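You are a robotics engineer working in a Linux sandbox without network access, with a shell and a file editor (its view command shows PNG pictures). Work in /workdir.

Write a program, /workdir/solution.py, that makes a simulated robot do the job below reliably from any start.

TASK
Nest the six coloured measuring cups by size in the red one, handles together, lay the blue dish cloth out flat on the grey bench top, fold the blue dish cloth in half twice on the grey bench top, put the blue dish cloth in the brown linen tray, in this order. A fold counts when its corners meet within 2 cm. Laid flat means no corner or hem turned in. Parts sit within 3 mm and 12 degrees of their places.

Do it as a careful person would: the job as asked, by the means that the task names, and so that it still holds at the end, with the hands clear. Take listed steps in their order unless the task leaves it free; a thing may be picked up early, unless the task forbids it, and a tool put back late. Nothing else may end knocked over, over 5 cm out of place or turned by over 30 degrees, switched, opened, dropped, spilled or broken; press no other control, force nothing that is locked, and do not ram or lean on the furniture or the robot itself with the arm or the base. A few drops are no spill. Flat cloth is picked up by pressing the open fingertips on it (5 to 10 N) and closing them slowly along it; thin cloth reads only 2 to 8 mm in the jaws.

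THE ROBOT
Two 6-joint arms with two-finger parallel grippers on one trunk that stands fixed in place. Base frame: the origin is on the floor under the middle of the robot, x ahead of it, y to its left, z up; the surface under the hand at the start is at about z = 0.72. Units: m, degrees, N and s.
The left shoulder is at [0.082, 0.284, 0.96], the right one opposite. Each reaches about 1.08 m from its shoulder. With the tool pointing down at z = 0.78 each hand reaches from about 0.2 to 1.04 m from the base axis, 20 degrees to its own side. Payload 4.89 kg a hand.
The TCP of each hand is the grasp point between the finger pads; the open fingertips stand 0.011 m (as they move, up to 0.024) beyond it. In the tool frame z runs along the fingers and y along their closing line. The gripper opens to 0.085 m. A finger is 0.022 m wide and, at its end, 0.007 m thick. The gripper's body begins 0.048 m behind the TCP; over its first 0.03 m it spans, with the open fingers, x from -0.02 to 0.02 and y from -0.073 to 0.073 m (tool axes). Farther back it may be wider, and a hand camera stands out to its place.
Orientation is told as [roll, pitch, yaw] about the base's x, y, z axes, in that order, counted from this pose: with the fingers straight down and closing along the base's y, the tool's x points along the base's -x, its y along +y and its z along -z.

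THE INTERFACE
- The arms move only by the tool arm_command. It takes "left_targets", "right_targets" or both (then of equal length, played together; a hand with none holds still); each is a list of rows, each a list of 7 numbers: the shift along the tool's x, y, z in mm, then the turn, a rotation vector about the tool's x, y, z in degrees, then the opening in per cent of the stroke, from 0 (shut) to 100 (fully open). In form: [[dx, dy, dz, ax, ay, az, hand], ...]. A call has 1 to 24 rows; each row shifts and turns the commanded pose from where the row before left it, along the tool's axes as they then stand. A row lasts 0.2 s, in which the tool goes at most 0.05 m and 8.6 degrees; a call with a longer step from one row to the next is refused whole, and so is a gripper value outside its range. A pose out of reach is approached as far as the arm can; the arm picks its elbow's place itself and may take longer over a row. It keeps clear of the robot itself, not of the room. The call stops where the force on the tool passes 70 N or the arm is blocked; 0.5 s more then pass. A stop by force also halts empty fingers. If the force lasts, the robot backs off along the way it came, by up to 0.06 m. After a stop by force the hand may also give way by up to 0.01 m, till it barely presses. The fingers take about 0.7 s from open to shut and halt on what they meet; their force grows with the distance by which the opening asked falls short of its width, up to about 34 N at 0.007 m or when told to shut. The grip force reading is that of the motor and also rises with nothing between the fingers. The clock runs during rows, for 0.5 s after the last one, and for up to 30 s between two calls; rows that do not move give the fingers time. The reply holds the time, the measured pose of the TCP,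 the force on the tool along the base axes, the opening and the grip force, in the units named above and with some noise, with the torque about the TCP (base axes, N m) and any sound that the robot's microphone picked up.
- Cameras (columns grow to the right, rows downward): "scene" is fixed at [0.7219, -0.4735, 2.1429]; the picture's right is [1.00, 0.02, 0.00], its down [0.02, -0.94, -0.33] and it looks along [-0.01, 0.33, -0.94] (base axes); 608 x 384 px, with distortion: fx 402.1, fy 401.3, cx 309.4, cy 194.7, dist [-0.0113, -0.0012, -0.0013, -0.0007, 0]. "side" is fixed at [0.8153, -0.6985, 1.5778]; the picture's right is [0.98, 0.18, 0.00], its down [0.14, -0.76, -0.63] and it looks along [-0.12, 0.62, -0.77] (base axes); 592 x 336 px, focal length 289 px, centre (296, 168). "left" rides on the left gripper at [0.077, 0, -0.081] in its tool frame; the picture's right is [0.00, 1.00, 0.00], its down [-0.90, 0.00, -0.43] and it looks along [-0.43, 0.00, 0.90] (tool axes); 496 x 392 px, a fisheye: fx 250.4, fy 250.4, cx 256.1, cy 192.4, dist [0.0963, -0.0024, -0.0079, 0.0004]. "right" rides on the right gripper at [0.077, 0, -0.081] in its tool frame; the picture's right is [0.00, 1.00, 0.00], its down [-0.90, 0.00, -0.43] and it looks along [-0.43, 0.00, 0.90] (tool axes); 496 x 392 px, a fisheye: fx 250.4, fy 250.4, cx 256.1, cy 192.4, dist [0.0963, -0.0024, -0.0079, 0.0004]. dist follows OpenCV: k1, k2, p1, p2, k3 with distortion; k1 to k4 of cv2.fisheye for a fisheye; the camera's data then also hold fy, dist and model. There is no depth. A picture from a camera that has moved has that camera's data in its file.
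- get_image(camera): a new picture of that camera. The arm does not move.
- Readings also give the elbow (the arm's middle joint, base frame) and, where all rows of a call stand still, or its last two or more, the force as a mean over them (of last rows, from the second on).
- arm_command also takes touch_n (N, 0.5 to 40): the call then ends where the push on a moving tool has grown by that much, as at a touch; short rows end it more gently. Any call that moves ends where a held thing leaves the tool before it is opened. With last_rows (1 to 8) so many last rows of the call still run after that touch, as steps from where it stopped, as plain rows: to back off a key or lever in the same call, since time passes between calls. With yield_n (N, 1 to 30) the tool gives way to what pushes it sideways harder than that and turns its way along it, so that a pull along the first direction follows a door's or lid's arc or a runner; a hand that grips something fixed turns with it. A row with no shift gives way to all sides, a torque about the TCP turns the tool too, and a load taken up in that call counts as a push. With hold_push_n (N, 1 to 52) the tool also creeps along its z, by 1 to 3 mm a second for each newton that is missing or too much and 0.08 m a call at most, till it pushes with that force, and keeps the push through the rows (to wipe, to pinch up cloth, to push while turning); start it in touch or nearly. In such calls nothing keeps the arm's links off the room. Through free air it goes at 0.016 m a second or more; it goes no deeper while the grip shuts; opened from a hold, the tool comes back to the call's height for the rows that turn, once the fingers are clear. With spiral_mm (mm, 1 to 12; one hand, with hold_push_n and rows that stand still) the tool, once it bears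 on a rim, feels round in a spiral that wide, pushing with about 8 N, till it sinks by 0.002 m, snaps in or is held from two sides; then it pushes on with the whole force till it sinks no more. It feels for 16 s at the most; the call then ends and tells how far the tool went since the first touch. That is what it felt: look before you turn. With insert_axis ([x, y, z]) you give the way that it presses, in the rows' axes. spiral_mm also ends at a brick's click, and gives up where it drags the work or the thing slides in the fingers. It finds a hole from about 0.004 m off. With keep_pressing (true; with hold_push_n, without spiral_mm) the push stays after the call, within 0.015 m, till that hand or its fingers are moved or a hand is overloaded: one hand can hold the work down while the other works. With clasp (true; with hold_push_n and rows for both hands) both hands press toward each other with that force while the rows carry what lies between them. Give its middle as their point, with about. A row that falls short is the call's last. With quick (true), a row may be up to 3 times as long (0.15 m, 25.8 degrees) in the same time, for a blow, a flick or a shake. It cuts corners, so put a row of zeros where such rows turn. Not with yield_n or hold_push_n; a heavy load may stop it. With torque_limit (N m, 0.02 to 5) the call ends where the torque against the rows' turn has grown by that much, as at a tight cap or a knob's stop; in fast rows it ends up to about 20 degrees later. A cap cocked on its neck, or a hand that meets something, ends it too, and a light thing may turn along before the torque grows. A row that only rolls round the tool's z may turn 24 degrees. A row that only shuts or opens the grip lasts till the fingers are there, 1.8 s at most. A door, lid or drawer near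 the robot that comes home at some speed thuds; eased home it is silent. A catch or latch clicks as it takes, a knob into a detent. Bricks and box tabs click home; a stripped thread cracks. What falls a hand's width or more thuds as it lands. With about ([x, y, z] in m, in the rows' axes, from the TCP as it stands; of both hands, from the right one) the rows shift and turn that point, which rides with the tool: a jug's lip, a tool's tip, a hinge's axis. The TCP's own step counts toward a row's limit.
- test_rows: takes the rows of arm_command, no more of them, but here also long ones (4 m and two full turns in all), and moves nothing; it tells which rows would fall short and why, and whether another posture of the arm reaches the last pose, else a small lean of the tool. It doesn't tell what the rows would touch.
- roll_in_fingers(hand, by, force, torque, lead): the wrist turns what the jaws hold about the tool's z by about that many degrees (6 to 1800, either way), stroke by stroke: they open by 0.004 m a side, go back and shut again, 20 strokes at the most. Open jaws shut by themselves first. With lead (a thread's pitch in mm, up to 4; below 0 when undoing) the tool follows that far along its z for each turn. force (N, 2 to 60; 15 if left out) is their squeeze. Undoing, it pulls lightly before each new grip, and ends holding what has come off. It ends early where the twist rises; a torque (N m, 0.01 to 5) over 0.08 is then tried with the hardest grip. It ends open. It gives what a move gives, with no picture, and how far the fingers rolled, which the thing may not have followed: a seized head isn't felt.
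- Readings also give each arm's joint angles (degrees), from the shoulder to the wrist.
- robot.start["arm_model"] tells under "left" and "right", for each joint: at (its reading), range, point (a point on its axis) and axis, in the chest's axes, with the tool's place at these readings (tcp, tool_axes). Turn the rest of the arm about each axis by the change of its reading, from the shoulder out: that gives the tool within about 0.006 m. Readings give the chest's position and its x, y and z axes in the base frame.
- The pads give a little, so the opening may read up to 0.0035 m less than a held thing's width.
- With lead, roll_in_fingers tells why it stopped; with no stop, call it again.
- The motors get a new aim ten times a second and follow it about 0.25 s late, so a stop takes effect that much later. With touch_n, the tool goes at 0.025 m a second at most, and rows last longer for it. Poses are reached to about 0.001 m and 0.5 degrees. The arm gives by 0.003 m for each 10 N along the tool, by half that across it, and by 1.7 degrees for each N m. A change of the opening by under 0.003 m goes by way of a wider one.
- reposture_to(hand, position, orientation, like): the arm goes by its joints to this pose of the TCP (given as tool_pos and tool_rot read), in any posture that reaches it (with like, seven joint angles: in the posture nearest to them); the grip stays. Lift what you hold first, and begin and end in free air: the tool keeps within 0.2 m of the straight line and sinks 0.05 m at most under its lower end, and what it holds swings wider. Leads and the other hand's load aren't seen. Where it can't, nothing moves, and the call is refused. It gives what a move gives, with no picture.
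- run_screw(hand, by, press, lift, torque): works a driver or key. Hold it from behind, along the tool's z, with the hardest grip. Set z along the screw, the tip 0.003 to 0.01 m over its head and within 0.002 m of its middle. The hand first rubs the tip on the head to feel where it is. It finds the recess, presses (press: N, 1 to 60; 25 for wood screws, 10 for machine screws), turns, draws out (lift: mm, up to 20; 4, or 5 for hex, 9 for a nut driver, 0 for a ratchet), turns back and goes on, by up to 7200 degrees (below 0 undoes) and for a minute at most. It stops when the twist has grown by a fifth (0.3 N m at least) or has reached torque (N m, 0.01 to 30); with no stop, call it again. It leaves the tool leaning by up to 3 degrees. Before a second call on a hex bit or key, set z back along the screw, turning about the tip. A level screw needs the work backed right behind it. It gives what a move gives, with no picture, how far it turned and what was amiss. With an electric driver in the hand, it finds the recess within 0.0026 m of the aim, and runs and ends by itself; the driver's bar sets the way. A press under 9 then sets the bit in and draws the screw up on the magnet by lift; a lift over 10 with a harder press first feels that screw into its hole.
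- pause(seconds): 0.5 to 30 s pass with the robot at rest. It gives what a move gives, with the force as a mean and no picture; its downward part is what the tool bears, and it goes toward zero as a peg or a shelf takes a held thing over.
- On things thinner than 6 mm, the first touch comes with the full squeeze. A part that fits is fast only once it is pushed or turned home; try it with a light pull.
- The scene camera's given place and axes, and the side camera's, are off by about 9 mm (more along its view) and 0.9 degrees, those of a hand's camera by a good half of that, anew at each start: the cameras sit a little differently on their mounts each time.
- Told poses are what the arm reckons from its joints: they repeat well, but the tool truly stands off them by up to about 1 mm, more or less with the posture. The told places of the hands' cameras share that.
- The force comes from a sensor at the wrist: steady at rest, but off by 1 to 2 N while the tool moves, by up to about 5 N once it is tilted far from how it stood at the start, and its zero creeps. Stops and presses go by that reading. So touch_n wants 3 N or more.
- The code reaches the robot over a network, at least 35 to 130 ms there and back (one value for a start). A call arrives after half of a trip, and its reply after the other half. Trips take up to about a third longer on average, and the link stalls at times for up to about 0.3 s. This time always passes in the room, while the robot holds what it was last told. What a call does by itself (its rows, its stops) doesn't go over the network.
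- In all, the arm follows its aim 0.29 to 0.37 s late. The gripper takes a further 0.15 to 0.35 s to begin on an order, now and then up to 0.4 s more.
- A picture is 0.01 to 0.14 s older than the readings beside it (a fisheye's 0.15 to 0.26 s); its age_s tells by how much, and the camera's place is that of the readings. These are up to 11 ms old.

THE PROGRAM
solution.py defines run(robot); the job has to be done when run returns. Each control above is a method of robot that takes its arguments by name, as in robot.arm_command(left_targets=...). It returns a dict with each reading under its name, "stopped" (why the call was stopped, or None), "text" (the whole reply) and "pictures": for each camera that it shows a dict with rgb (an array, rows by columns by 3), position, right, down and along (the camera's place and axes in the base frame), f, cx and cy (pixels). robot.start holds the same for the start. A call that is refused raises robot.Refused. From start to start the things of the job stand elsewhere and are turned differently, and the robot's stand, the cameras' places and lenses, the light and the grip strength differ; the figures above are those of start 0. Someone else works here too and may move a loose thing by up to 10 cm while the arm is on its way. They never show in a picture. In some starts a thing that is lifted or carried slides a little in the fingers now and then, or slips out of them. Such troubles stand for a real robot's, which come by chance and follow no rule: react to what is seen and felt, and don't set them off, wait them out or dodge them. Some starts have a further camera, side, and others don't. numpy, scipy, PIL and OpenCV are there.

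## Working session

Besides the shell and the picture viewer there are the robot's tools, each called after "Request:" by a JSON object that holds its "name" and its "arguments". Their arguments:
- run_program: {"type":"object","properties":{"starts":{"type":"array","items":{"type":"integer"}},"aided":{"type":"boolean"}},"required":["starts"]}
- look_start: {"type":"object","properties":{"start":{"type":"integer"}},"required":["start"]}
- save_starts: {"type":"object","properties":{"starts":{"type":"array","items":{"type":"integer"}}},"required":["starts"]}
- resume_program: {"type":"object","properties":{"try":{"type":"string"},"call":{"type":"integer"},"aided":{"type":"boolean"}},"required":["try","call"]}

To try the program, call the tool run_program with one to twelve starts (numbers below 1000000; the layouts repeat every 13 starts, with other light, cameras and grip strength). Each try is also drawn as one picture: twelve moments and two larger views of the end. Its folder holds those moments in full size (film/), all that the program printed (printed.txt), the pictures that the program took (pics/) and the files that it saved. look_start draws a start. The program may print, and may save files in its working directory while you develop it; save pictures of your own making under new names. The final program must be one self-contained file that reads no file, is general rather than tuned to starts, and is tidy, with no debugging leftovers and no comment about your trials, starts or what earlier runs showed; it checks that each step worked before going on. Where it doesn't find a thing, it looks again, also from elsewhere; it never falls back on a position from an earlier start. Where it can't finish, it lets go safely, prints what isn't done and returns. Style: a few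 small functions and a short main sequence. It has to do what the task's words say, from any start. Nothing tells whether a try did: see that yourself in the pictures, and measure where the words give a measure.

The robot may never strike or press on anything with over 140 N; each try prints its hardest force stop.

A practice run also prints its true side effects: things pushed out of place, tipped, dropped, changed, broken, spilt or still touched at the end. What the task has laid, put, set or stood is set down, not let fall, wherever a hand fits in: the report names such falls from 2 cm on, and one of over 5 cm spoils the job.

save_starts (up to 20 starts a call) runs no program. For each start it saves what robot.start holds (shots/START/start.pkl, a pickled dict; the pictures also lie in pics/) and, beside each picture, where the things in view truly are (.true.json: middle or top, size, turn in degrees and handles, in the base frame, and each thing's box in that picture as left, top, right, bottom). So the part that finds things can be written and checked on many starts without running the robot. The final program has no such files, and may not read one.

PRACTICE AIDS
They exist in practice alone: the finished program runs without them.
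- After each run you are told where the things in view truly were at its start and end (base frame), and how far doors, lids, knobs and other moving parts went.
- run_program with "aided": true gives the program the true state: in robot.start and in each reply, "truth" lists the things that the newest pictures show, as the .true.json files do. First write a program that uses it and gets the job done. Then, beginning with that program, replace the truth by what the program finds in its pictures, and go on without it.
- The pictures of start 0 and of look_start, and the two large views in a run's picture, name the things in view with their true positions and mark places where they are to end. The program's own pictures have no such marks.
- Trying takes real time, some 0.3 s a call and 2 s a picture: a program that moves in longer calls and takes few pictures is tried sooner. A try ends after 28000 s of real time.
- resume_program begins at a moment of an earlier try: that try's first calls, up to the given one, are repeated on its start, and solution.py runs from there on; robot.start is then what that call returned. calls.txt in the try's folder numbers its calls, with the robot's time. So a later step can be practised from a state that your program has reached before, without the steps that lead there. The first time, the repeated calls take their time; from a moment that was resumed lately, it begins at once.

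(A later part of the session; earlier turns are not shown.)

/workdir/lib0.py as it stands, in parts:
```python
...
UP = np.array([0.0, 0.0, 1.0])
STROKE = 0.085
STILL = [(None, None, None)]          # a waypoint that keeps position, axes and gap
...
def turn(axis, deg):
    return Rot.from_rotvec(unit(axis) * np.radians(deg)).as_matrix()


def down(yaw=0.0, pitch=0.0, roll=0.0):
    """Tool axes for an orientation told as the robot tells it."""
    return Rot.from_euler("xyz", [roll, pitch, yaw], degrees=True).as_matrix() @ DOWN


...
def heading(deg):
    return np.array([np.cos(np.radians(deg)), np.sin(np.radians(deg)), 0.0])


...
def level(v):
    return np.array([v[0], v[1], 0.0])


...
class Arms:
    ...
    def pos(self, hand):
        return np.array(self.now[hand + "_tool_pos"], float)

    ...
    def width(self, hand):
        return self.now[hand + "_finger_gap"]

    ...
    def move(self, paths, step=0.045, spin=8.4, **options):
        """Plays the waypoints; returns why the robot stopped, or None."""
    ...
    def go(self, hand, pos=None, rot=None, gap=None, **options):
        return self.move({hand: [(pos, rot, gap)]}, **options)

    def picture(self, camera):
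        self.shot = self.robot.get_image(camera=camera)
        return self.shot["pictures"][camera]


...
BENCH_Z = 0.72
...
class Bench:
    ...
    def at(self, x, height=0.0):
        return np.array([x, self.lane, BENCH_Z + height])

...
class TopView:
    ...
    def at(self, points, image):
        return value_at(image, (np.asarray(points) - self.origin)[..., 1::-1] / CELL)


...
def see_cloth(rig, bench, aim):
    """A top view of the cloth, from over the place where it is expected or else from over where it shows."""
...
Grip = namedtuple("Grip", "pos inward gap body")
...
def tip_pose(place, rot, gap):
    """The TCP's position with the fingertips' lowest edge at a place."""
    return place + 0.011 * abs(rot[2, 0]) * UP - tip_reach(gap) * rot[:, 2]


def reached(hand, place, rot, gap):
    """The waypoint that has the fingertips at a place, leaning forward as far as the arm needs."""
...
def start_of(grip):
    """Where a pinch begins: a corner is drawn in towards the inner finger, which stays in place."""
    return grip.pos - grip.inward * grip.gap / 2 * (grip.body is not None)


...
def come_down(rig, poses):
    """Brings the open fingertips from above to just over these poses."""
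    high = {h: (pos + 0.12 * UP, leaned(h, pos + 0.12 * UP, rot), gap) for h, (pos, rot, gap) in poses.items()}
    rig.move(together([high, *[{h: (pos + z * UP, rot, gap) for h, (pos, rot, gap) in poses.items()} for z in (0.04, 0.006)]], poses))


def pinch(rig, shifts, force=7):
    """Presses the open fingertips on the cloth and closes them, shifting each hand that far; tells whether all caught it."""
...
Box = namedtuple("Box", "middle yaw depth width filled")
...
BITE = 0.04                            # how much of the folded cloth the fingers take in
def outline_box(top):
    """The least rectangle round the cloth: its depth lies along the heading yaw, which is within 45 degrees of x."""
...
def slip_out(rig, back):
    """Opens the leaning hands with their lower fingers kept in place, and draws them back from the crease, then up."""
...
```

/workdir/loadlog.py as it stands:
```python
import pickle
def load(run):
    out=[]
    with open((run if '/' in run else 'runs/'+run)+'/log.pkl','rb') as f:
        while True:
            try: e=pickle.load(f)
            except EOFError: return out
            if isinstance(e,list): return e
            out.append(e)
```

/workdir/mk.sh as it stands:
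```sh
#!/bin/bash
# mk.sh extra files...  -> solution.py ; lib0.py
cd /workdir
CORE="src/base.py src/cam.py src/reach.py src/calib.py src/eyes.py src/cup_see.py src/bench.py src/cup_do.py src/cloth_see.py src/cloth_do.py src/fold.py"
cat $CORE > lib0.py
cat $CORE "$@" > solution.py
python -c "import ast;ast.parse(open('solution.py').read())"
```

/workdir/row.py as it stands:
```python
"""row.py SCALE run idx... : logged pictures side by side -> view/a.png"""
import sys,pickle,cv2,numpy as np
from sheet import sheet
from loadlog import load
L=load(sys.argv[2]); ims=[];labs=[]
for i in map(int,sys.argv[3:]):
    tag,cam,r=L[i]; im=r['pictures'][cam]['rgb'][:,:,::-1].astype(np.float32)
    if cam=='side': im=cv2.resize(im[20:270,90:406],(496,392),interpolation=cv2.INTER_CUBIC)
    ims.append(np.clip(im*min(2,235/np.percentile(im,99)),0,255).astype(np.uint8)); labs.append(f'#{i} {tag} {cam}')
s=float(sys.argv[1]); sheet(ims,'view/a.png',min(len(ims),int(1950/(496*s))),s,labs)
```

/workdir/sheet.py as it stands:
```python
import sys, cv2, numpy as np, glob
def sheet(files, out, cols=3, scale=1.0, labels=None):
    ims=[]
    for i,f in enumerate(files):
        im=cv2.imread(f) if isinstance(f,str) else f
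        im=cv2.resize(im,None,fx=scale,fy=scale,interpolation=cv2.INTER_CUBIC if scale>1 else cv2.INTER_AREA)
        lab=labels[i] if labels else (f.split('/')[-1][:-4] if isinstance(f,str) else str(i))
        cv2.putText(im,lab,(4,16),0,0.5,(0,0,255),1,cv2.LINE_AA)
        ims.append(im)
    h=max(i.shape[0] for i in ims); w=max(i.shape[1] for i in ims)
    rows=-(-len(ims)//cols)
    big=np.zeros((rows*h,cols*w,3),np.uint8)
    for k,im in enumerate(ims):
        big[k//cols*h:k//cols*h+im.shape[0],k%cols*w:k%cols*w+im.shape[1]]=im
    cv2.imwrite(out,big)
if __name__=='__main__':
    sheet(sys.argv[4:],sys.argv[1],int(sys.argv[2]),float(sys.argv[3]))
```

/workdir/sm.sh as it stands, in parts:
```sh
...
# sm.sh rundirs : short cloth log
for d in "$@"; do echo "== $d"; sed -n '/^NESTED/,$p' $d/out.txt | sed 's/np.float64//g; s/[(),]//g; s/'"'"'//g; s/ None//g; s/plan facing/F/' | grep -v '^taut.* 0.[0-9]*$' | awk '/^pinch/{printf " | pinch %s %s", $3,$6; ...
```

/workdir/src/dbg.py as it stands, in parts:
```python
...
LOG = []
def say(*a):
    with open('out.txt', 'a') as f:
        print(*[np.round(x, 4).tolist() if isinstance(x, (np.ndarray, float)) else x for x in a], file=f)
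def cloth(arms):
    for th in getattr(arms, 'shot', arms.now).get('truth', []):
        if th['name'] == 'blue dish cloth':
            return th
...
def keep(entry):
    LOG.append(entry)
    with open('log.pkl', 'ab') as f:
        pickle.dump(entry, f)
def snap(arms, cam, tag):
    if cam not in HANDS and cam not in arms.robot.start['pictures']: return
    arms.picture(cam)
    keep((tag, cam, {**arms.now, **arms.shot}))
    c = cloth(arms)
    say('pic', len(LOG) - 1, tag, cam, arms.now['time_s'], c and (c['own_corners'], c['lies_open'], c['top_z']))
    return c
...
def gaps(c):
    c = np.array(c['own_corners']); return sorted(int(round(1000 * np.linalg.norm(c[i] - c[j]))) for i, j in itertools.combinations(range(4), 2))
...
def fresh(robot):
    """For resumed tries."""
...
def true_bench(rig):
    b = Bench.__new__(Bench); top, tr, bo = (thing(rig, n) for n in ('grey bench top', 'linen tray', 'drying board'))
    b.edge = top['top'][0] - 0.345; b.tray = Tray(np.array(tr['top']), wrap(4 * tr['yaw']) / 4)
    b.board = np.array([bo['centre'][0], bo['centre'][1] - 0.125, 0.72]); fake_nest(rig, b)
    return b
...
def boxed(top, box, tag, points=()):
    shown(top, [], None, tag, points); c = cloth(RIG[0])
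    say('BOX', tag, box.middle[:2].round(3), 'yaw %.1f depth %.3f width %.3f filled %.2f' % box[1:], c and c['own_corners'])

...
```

View /workdir/view/a.png

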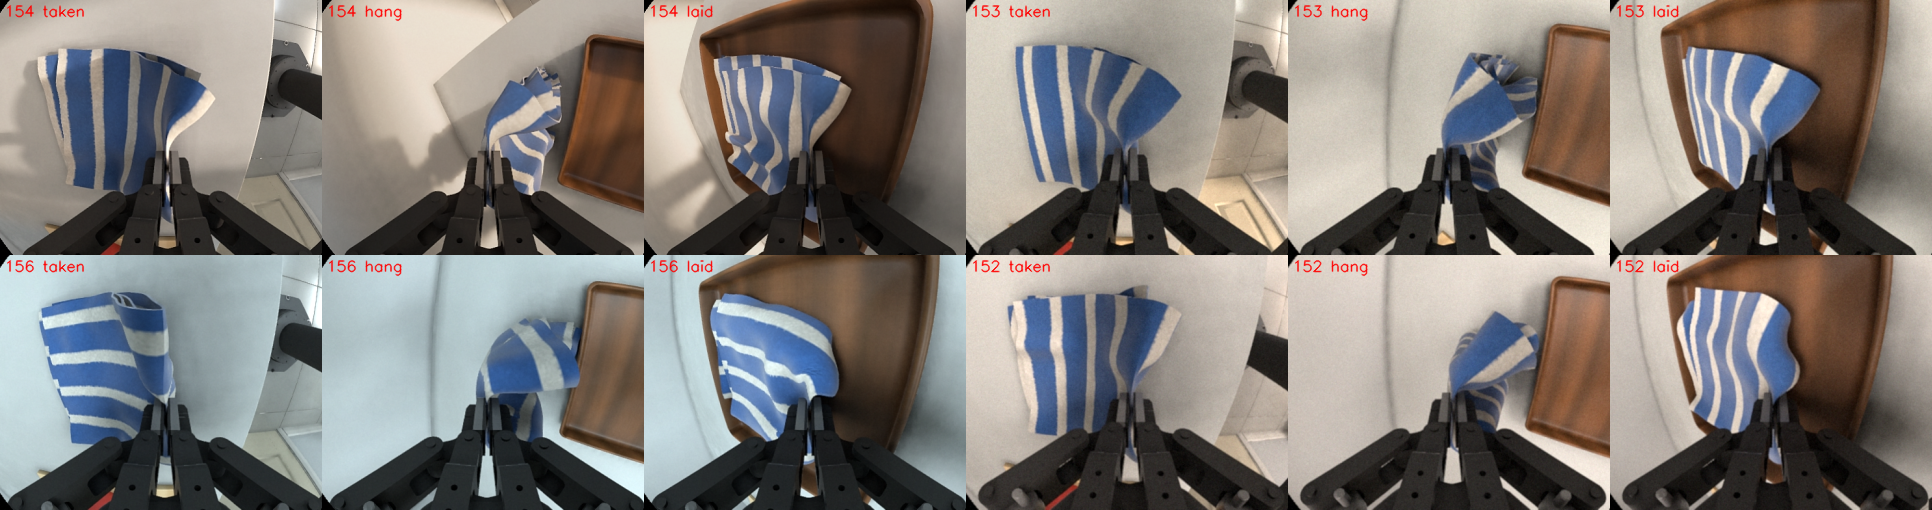

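```bash
cd /workdir; cat > src/expF.py <<'E'
def tru(rig, tag, order=[0, 1, 2, 3], cam='right'):
    rig.picture(cam); keep((tag, cam, {**rig.now, **rig.shot})); c = cloth(rig)
    if not c: return say(tag, 'unseen')
    oc = np.array(c['own_corners']); r = ((oc[order] - oc.mean(0) * [1, 1, 0] - [0, 0, 0.72]) * 1000).round().astype(int)
    say('#%d' % (len(LOG) - 1), '%-6s' % tag, ' '.join('%4d %4d %3d |' % tuple(v) for v in r), gaps(c)[-1], round(rig.width('right') * 1000, 1), oc.mean(0)[:2].round(3), c['centre'], rig.now['time_s'])
def run(robot):
    rig = fresh(robot); bench = true_bench(rig); e = bench.edge
    top = see_cloth(rig, bench, bench.at(0.6)); sq = outline_box(top)
    tru(rig, 'start')
    way = bench.tray.yaw - 90; d = heading(way); by = way - sq.yaw
    S = level(bench.tray.middle - 0.265 * d) + BENCH_Z * UP
    rot = down(15 - by)
    come_down(rig, {'right': reached('right', sq.middle + 0.008 * UP, rot, STROKE)})
    rig.move({'right': STILL * 5 + [reached('right', p + 0.003 * UP, down(y), STROKE) for p, y in ((bench.at(e + 0.14), 15 - by), (bench.at(max(S[0], e + 0.14)), 15), (S, 15))] + STILL}, step=0.012, spin=6, hold_push_n=5); tru(rig, 'slide')
    rig.go('right', rig.pos('right') + 0.08 * UP)
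    top = see_cloth(rig, bench, S); sq = outline_box(top); boxed(top, sq, 'staged'); say(S, way)
    turns = round((way + 180 - sq.yaw) / 90)
    sq = Box(sq.middle, sq.yaw + 90 * turns, *((sq.depth, sq.width) if turns % 2 == 0 else (sq.width, sq.depth)), sq.filled)
    ahead = heading(sq.yaw)
    grip = Grip(sq.middle + (BITE - sq.depth / 2) * ahead, ahead, BITE + 0.014, heading(sq.yaw + 90))
    rot = down(sq.yaw - 90)
    come_down(rig, {"right": (tip_pose(start_of(grip) + 0.004 * UP, rot, grip.gap), rot, grip.gap)})
    pinch(rig, {"right": grip.pos - start_of(grip)}); tru(rig, 'taken')
    def pose(s, h, lean):
        r = turn(heading(way + 90), lean) @ down(way + 90)
        return tip_pose(level(bench.tray.middle) + s * d + (BENCH_Z + h) * UP, r, 0), r, 0
    for tag, pts in (('up', [(-0.2, 0.072, 35)]), ('rim', [(-0.12, 0.072, 35)]), ('mid', [(-0.06, 0.072, 35), (-0.02, 0.055, 35)]), ('laid', [(0.04, 0.025, 35), (0.055, 0.017, 35)])):
        rig.move({'right': [pose(*p) for p in pts] + STILL * 2}, step=0.012); tru(rig, tag); snap(rig, 'left', tag)
    slip_out(rig, 0.035 * d + 0.025 * UP)
    top = see_cloth(rig, bench, bench.tray.middle); boxed(top, outline_box(top), 'tray'); tru(rig, 'end')
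E
./mk.sh src/dbg.py src/expF.py
```

```text
(no output)
```

Request:
{"name": "resume_program", "arguments": {"try": "031_start8", "call": 95, "aided": true}}

```text
start 8: the program ran to its end; ended at 284 s after 34 calls; force stops 0; side effects: none; picture: runs/035_start8/film.png
truly, at the start (base frame, m): orange nesting cup middle [0.727, 0.342, 0.76], turned -90.0 degrees; yellow nesting cup middle [0.509, 0.376, 0.76], turned -108.0 degrees; green nesting cup middle [0.874, 0.315, 0.748], turned -17.0 degrees; blue nesting cup middle [0.623, 0.336, 0.76], turned -90.0 degrees; purple nesting cup middle [0.552, 0.186, 0.76], turned 148.0 degrees; blue dish cloth middle [0.712, -0.09, 0.744], its own corners [[0.659, -0.12, 0.721], [0.708, -0.211, 0.721], [0.734, -0.145, 0.721], [0.715, 0.06, 0.721]], 23% lying open; grey bench top top [0.789, -0.04, 0.72], turned -90.0 degrees; linen tray top [0.728, -0.39, 0.725], turned -75.0 degrees; drying board middle [0.644, 0.295, 0.726], turned -90.0 degrees; red nesting cup middle [0.675, 0.245, 0.76], turned 90.0 degrees; brown linen tray middle [0.728, -0.39, 0.735], turned -75.0 degrees
truly, at the end (base frame, m): orange nesting cup middle [0.727, 0.342, 0.76], turned -90.0 degrees; yellow nesting cup middle [0.509, 0.376, 0.76], turned -108.0 degrees; green nesting cup middle [0.874, 0.315, 0.748], turned -17.0 degrees; blue nesting cup middle [0.623, 0.336, 0.76], turned -90.0 degrees; purple nesting cup middle [0.552, 0.186, 0.76], turned 148.0 degrees; blue dish cloth middle [0.723, -0.381, 0.73], its own corners [[0.779, -0.274, 0.726], [0.769, -0.277, 0.73], [0.765, -0.276, 0.731], [0.766, -0.296, 0.731]], 26% lying open; grey bench top top [0.789, -0.04, 0.72], turned -90.0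 degrees; linen tray top [0.728, -0.39, 0.725], turned -75.0 degrees; drying board middle [0.644, 0.295, 0.726], turned -90.0 degrees; red nesting cup middle [0.675, 0.245, 0.76], turned 90.0 degrees; brown linen tray middle [0.728, -0.39, 0.735], turned -75.0 degrees
truly, parts that move: door lever turns from 0 (shut) to 40 (open) degrees: -0 at the start, -0 to -0 on the way, -0 at the end
```

```bash
cd /workdir; d=$(ls -d runs/035*); cat $d/out.txt | grep -v '^pic' | sed 's/np.float64//g' | cut -c1-220; python row.py 0.65 035_start8 5 6 7 9 11 13 15 8 10 12
```

```text
#3 start     7   10   1 |   -4   -5   3 |   -5   -3   5 |    4   -4   6 | 19 85.3 [0.477, 0.034] [0.562, -0.039, 0.724] 240.5
#4 slide    12   -4   1 |   -5    4   4 |   -3    5   6 |   -3   -5   7 | 19 85.6 [0.708, -0.028] [0.653, -0.125, 0.724] 252.3
SEE 0 #5 staged t 256.4 area 0.264 [] ('open', 0.28, [3, 9, 9, 16, 18, 19], 0.743) None
BOX staged [0.652, -0.127] yaw 14.0 depth 0.176 width 0.176 filled 0.94 [[0.72, -0.033, 0.721], [0.703, -0.025, 0.724], [0.705, -0.024, 0.726], [0.705, -0.033, 0.727]]
[0.6543, -0.1327, 0.72] -74.6499
pinch {'right': (0.0036, (0.7479))} 263.4 None
#6 taken    13   -2   1 |   -4    6   3 |   -3    7   5 |   -4  -10   7 | 20 3.2 [0.7, -0.034] [0.65, -0.128, 0.738] 265.0
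#7 up       12   -2   1 |   -4    6   3 |   -4    6   5 |   -4  -10   7 | 19 3.2 [0.711, -0.064] [0.662, -0.156, 0.747] 267.3
#9 rim      13   -1   1 |   -4    6   3 |   -3    7   5 |   -4  -10   9 | 21 3.2 [0.734, -0.144] [0.683, -0.234, 0.747] 270.2
#11 mid      11    4   1 |   -1    3   2 |   -3    5   3 |   -7  -10  14 | 26 3.2 [0.758, -0.226] [0.705, -0.314, 0.752] 273.7
#13 laid      9    7   6 |   -1    3  10 |   -5    5  11 |   -4  -16  12 | 27 3.2 [0.77, -0.281] [0.723, -0.381, 0.731] 276.8
SEE 1 #15 tray t 284.0 area 0.253 [] ('open', 0.26, [4, 11, 15, 19, 20, 26], 0.758) None
BOX tray [0.723, -0.378] yaw 18.4 depth 0.175 width 0.170 filled 0.94 [[0.779, -0.274, 0.726], [0.769, -0.277, 0.73], [0.765, -0.276, 0.731], [0.766, -0.296, 0.731]]
#16 end       9    7   6 |   -1    4  10 |   -5    5  11 |   -4  -15  11 | 26 40.0 [0.77, -0.281] [0.723, -0.381, 0.73] 284.0
```

View /workdir/view/a.png

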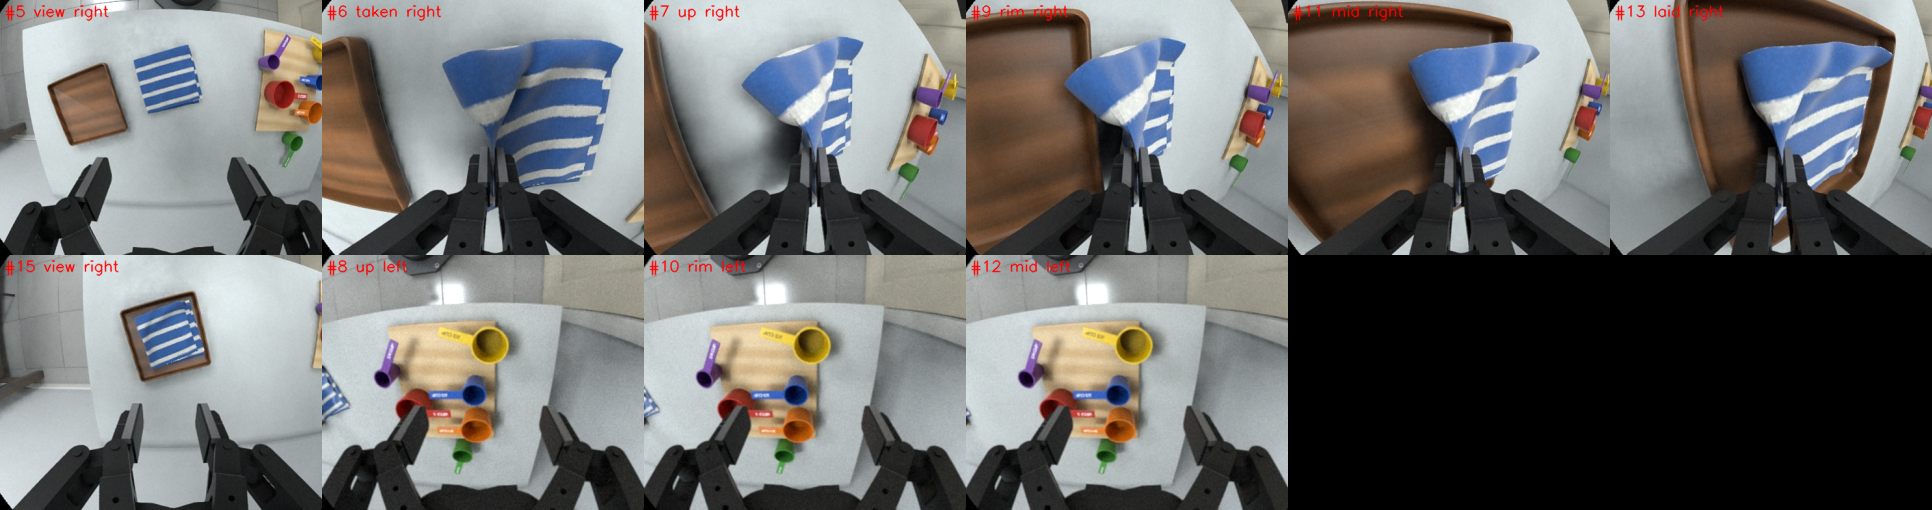

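```bash
cd /workdir && wc -l src/*.py && cat mk.sh
```

```text
  139 src/base.py
  100 src/bench.py
   65 src/calib.py
   51 src/cam.py
  335 src/cloth_do.py
  166 src/cloth_see.py
  304 src/cup_do.py
  189 src/cup_see.py
  121 src/dbg.py
   17 src/expA.py
   19 src/expB.py
   21 src/expC.py
   17 src/expD.py
   29 src/expE.py
   30 src/expF.py
   23 src/expG.py
   32 src/exph.py
   41 src/eyes.py
   89 src/fold.py
   65 src/reach.py
 1853 total
#!/bin/bash
# mk.sh extra files...  -> solution.py ; lib0.py
cd /workdir
CORE="src/base.py src/cam.py src/reach.py src/calib.py src/eyes.py src/cup_see.py src/bench.py src/cup_do.py src/cloth_see.py src/cloth_do.py src/fold.py"
cat $CORE > lib0.py
cat $CORE "$@" > solution.py
python -c "import ast;ast.parse(open('solution.py').read())"
```

```bash
cd /workdir && cat src/base.py src/cam.py src/reach.py
```

```text
import functools
import itertools
from collections import namedtuple

import cv2
import numpy as np
from scipy import ndimage
from scipy.spatial.transform import Rotation as Rot

HANDS = ("left", "right")
OUTWARD = {"left": 1.0, "right": -1.0}
DOWN = np.diag([-1.0, 1.0, -1.0])      # tool axes with the fingers straight down
UP = np.array([0.0, 0.0, 1.0])
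STROKE = 0.085
STILL = [(None, None, None)]          # a waypoint that keeps position, axes and gap


class Stuck(Exception):
    """A step can't be finished."""


def unit(v):
    v = np.asarray(v, float)
    return v / max(np.linalg.norm(v), 1e-12)


def wrap(deg):
    return (deg + 180.0) % 360.0 - 180.0


def turn(axis, deg):
    return Rot.from_rotvec(unit(axis) * np.radians(deg)).as_matrix()


def down(yaw=0.0, pitch=0.0, roll=0.0):
    """Tool axes for an orientation told as the robot tells it."""
    return Rot.from_euler("xyz", [roll, pitch, yaw], degrees=True).as_matrix() @ DOWN


def tip_reach(gap):
    """How far the fingertips stand beyond the TCP at this opening."""
    sine = 0.651 - (STROKE - gap) / 0.1143
    return 0.011 + 0.05715 * (np.sqrt(1 - sine ** 2) - 0.759)


def solve(misfit, x, soft, prior=None, rounds=4):
    """Robust least squares from x on; a prior is (expected values, weights). Also gives the misfit left."""
    expected, weights = prior or (x, np.full(len(x), 1e-3))
    for _ in range(rounds):
        left = misfit(x)
        slopes = np.stack([(misfit(x + d) - left) / 1e-5 for d in np.eye(len(x)) * 1e-5], axis=1)
        trust = 1 / (1 + (left / soft) ** 2)
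        normal = slopes.T @ (slopes * trust[:, None]) + np.diag(weights ** 2)
        x = x - np.linalg.solve(normal, slopes.T @ (trust * left) + weights ** 2 * (x - expected))
    return x, misfit(x)


def heading(deg):
    return np.array([np.cos(np.radians(deg)), np.sin(np.radians(deg)), 0.0])


def bearing(v):
    return np.degrees(np.arctan2(v[1], v[0]))


def level(v):
    return np.array([v[0], v[1], 0.0])


def swing_twist(start, end):
    """The turn between two tool orientations: a tilt of the tool's z (rotation vector), then a roll (degrees)."""
    relative = start.T @ end
    axis = np.cross(UP, relative[:, 2])
    swing = unit(axis) * np.arctan2(np.linalg.norm(axis), relative[2, 2])
    return swing, bearing((Rot.from_rotvec(-swing).as_matrix() @ relative)[:, 0])


class Arms:
    """Moves of both hands to poses in the base frame."""

    def __init__(self, robot):
        self.robot = robot
        self.now = robot.start
        self.gap = {h: min(self.now[h + "_finger_gap"], STROKE) for h in HANDS}

    def pos(self, hand):
        return np.array(self.now[hand + "_tool_pos"], float)

    def rot(self, hand):
        roll, pitch, yaw = self.now[hand + "_tool_rot"]
        return down(yaw, pitch, roll)

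    def force(self, hand):
        return np.array(self.now.get(hand + "_mean force", self.now[hand + "_force"]), float)

    def width(self, hand):
        return self.now[hand + "_finger_gap"]

    def rows(self, paths, step, spin):
        """Rows that take each hand through its (position, axes, gap) waypoints, in step with the other."""
        state = {h: (self.pos(h), self.rot(h), self.gap[h]) for h in paths}
        rows = {h: [] for h in paths}
        for k in range(max(len(path) for path in paths.values())):
            legs, count = {}, 1
            for h, path in paths.items():
                p0, r0, _ = state[h]
                state[h] = [old if new is None else new for old, new in zip(state[h], (path[k:] + STILL)[0])]
                p1, r1, gap = state[h]
                swing, twist = swing_twist(r0, r1)
                twist += 360 * round((wrist_roll(h, p0, r0) - wrist_roll(h, p1, r1) - twist) / 360)
                legs[h] = (np.subtract(p1, p0), r0, swing, twist, gap)
                count = max(count, int(np.ceil(max(np.linalg.norm(legs[h][0]) / step,
                                                   np.hypot(np.degrees(np.linalg.norm(swing)), twist) / spin))))
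            for h, (shift, r0, swing, twist, gap) in legs.items():
                axes = [r0 @ Rot.from_rotvec(swing * t).as_matrix() @ turn(UP, twist * t)
                        for t in np.linspace(0, 1, count + 1)]
                for a, b in zip(axes, axes[1:]):
                    row = [*(a.T @ shift * 1000 / count), *Rot.from_matrix(a.T @ b).as_rotvec(degrees=True),
                           np.clip(gap / STROKE * 100, 0, 100)]
                    rows[h].append([round(float(v), 4) for v in row])
        return rows

    def move(self, paths, step=0.045, spin=8.4, **options):
        """Plays the waypoints; returns why the robot stopped, or None."""
        rows = self.rows(paths, step, spin)
        for first in range(0, len(next(iter(rows.values()))), 24):
            part = {h: r[first:first + 24] for h, r in rows.items()}
            self.now = self.robot.arm_command(**{h + "_targets": r for h, r in part.items()}, **options)
            self.gap.update({h: r[-1][6] / 100 * STROKE for h, r in part.items()})
            if self.now["stopped"]:
                break
        return self.now["stopped"]

    def go(self, hand, pos=None, rot=None, gap=None, **options):
        return self.move({hand: [(pos, rot, gap)]}, **options)

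    def picture(self, camera):
        self.shot = self.robot.get_image(camera=camera)
        return self.shot["pictures"][camera]


class View:
    """One picture with its camera."""

    def __init__(self, picture):
        self.rgb = np.asarray(picture["rgb"])
        self.pos = np.array(picture["position"], float)
        axes = np.array([picture["right"], picture["down"], picture["along"]], float).T
        self.axes = Rot.from_matrix(axes).as_matrix()
        self.focal = np.array([picture["f"], picture.get("fy", picture["f"])], float)
        self.centre = np.array([picture["cx"], picture["cy"]], float)
        self.dist = np.array(picture.get("dist", np.zeros(5)), float)
        self.fisheye = picture.get("model") == "fisheye"

    def pixels(self, points):
        """Where points of the base frame show in the picture."""
        q = (np.asarray(points, float) - self.pos) @ self.axes
        k = self.dist
        if self.fisheye:
            r = np.maximum(np.hypot(q[..., 0], q[..., 1]), 1e-9)
            t = np.minimum(np.arctan2(r, q[..., 2]), 1.45)
            t2 = t * t
            flat = q[..., :2] * (t * (1 + t2 * (k[0] + t2 * (k[1] + t2 * (k[2] + t2 * k[3])))) / r)[..., None]
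        else:
            x, y = (q[..., i] / np.maximum(q[..., 2], 1e-3) for i in (0, 1))
            r2 = np.minimum(x * x + y * y, 2.5)
            gain = 1 + r2 * (k[0] + r2 * (k[1] + r2 * k[4]))
            flat = np.stack([x * gain + 2 * k[2] * x * y + k[3] * (r2 + 2 * x * x),
                             y * gain + k[2] * (r2 + 2 * y * y) + 2 * k[3] * x * y], -1)
        return flat * self.focal + self.centre

    def rays(self, pixels):
        """Directions in the base frame of these pixels."""
        pixels = np.asarray(pixels, float)
        matrix = np.array([[self.focal[0], 0, self.centre[0]], [0, self.focal[1], self.centre[1]], [0, 0, 1]])
        undo = cv2.fisheye.undistortPoints if self.fisheye else cv2.undistortPoints
        flat = undo(pixels.reshape(-1, 1, 2), matrix, self.dist).reshape(-1, 2)
        q = np.c_[flat, np.ones(len(flat))]
        q /= np.linalg.norm(q, axis=1, keepdims=True)
        return (q @ self.axes.T).reshape(*pixels.shape[:-1], 3)

    def on_plane(self, pixels, z):
        """The points at height z that these pixels show."""
        rays = self.rays(pixels)
        return self.pos + rays * ((z - self.pos[2]) / np.minimum(rays[..., 2:], -1e-3))

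    def sample(self, points, image=None):
        """The picture's values at a grid of points; black outside the picture."""
        uv = self.pixels(points).astype(np.float32)
        return cv2.remap(self.rgb if image is None else image, uv[..., 0], uv[..., 1], cv2.INTER_LINEAR)


ARM_BASE = {"left": np.array([0.06, 0.42, 0.96]), "right": np.array([0.06, -0.42, 0.96])}
FULL_STRETCH = 0.805                   # shoulder to first wrist joint, elbow still a little bent
FULL_ROLL = 173.5                      # of the last joint, either way
HAND_BALLS = np.array([[0, 0.03, -0.01, 0.016], [0, -0.03, -0.01, 0.016], [0, 0.042, -0.055, 0.026],   # centre, radius
                       [0, -0.042, -0.055, 0.026], [0, 0, -0.11, 0.045], [0, 0, -0.175, 0.048],
                       [0, 0, -0.242, 0.07], [0.077, 0, -0.09, 0.032]])


def first_wrist(hand, pos, rot):
    """The first wrist joint seen from the shoulder, and the arm's heading, with the tool at this pose."""
    wrist = np.asarray(pos) - 0.242 * rot[:, 2] - ARM_BASE[hand]
    swing = np.degrees(np.arcsin(min(0.134 / np.hypot(*wrist[:2]), 1.0)))
    ahead = heading(bearing(wrist) + OUTWARD[hand] * swing)
    return wrist - 0.1 * unit(np.cross(rot[:, 2], np.cross(UP, ahead))), ahead


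def stretch(hand, pos, rot):
    joint, ahead = first_wrist(hand, pos, rot)
    return np.hypot(joint @ ahead, joint[2])


def wrist_roll(hand, pos, rot):
    """The angle of the arm's last joint with the tool at this pose."""
    link = np.cross(rot[:, 2], np.cross(UP, first_wrist(hand, pos, rot)[1])) @ rot
    return bearing(-link)


def within_roll(hand, pos, rot, side):
    """The nearest orientation that the last joint reaches when it is wound to that side (1 or -1)."""
    beyond = wrap(wrist_roll(hand, pos, rot) - side * (FULL_ROLL - 1))
    return rot @ turn(UP, beyond) if 0 < beyond * side < 90 else rot


def reaches(hand, pos, rot):
    return stretch(hand, pos, rot) < FULL_STRETCH and abs(wrist_roll(hand, pos, rot)) < FULL_ROLL


def leaned(hand, pos, rot, axis=None, most=60):
    """The orientation nearest to rot, leaned outward (about axis, if given) as far as the arm needs to reach pos."""
    outward = np.cross(unit(level(np.asarray(pos) - ARM_BASE[hand])), UP)
    axis = outward if axis is None else axis * np.sign(axis @ outward)
    for angle in range(0, most + 1, 2):
        tilted = turn(axis, angle) @ rot
        if stretch(hand, pos, tilted) < FULL_STRETCH:
            break
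    return tilted


def arm_balls(hand, pos, rot):
    """Balls (centre and radius) that cover the hand, the wrist and the forearm."""
    joint, ahead = first_wrist(hand, pos, rot)
    inline = (joint @ ahead) * ahead + joint[2] * UP
    span = np.linalg.norm(inline)
    along = (0.425 ** 2 - 0.392 ** 2 + span ** 2) / (2 * span)
    rise = unit(np.cross(inline, np.cross(UP, ahead))) * np.sqrt(max(0.425 ** 2 - along ** 2, 0))
    links = np.vstack([joint, np.linspace(inline, inline * along / span + rise, 6)]) + ARM_BASE[hand]
    return np.r_[np.c_[pos + HAND_BALLS[:, :3] @ rot.T, HAND_BALLS[:, 3]], np.c_[links, np.full(7, 0.065)]]


def room_between(poses):
    """The least distance between the two arms at these tool poses."""
    a, b = (arm_balls(h, *poses[h][:2]) for h in HANDS)
    return np.min(np.linalg.norm(a[:, None, :3] - b[:, :3], axis=2) - a[:, 3:] - b[:, 3])
```

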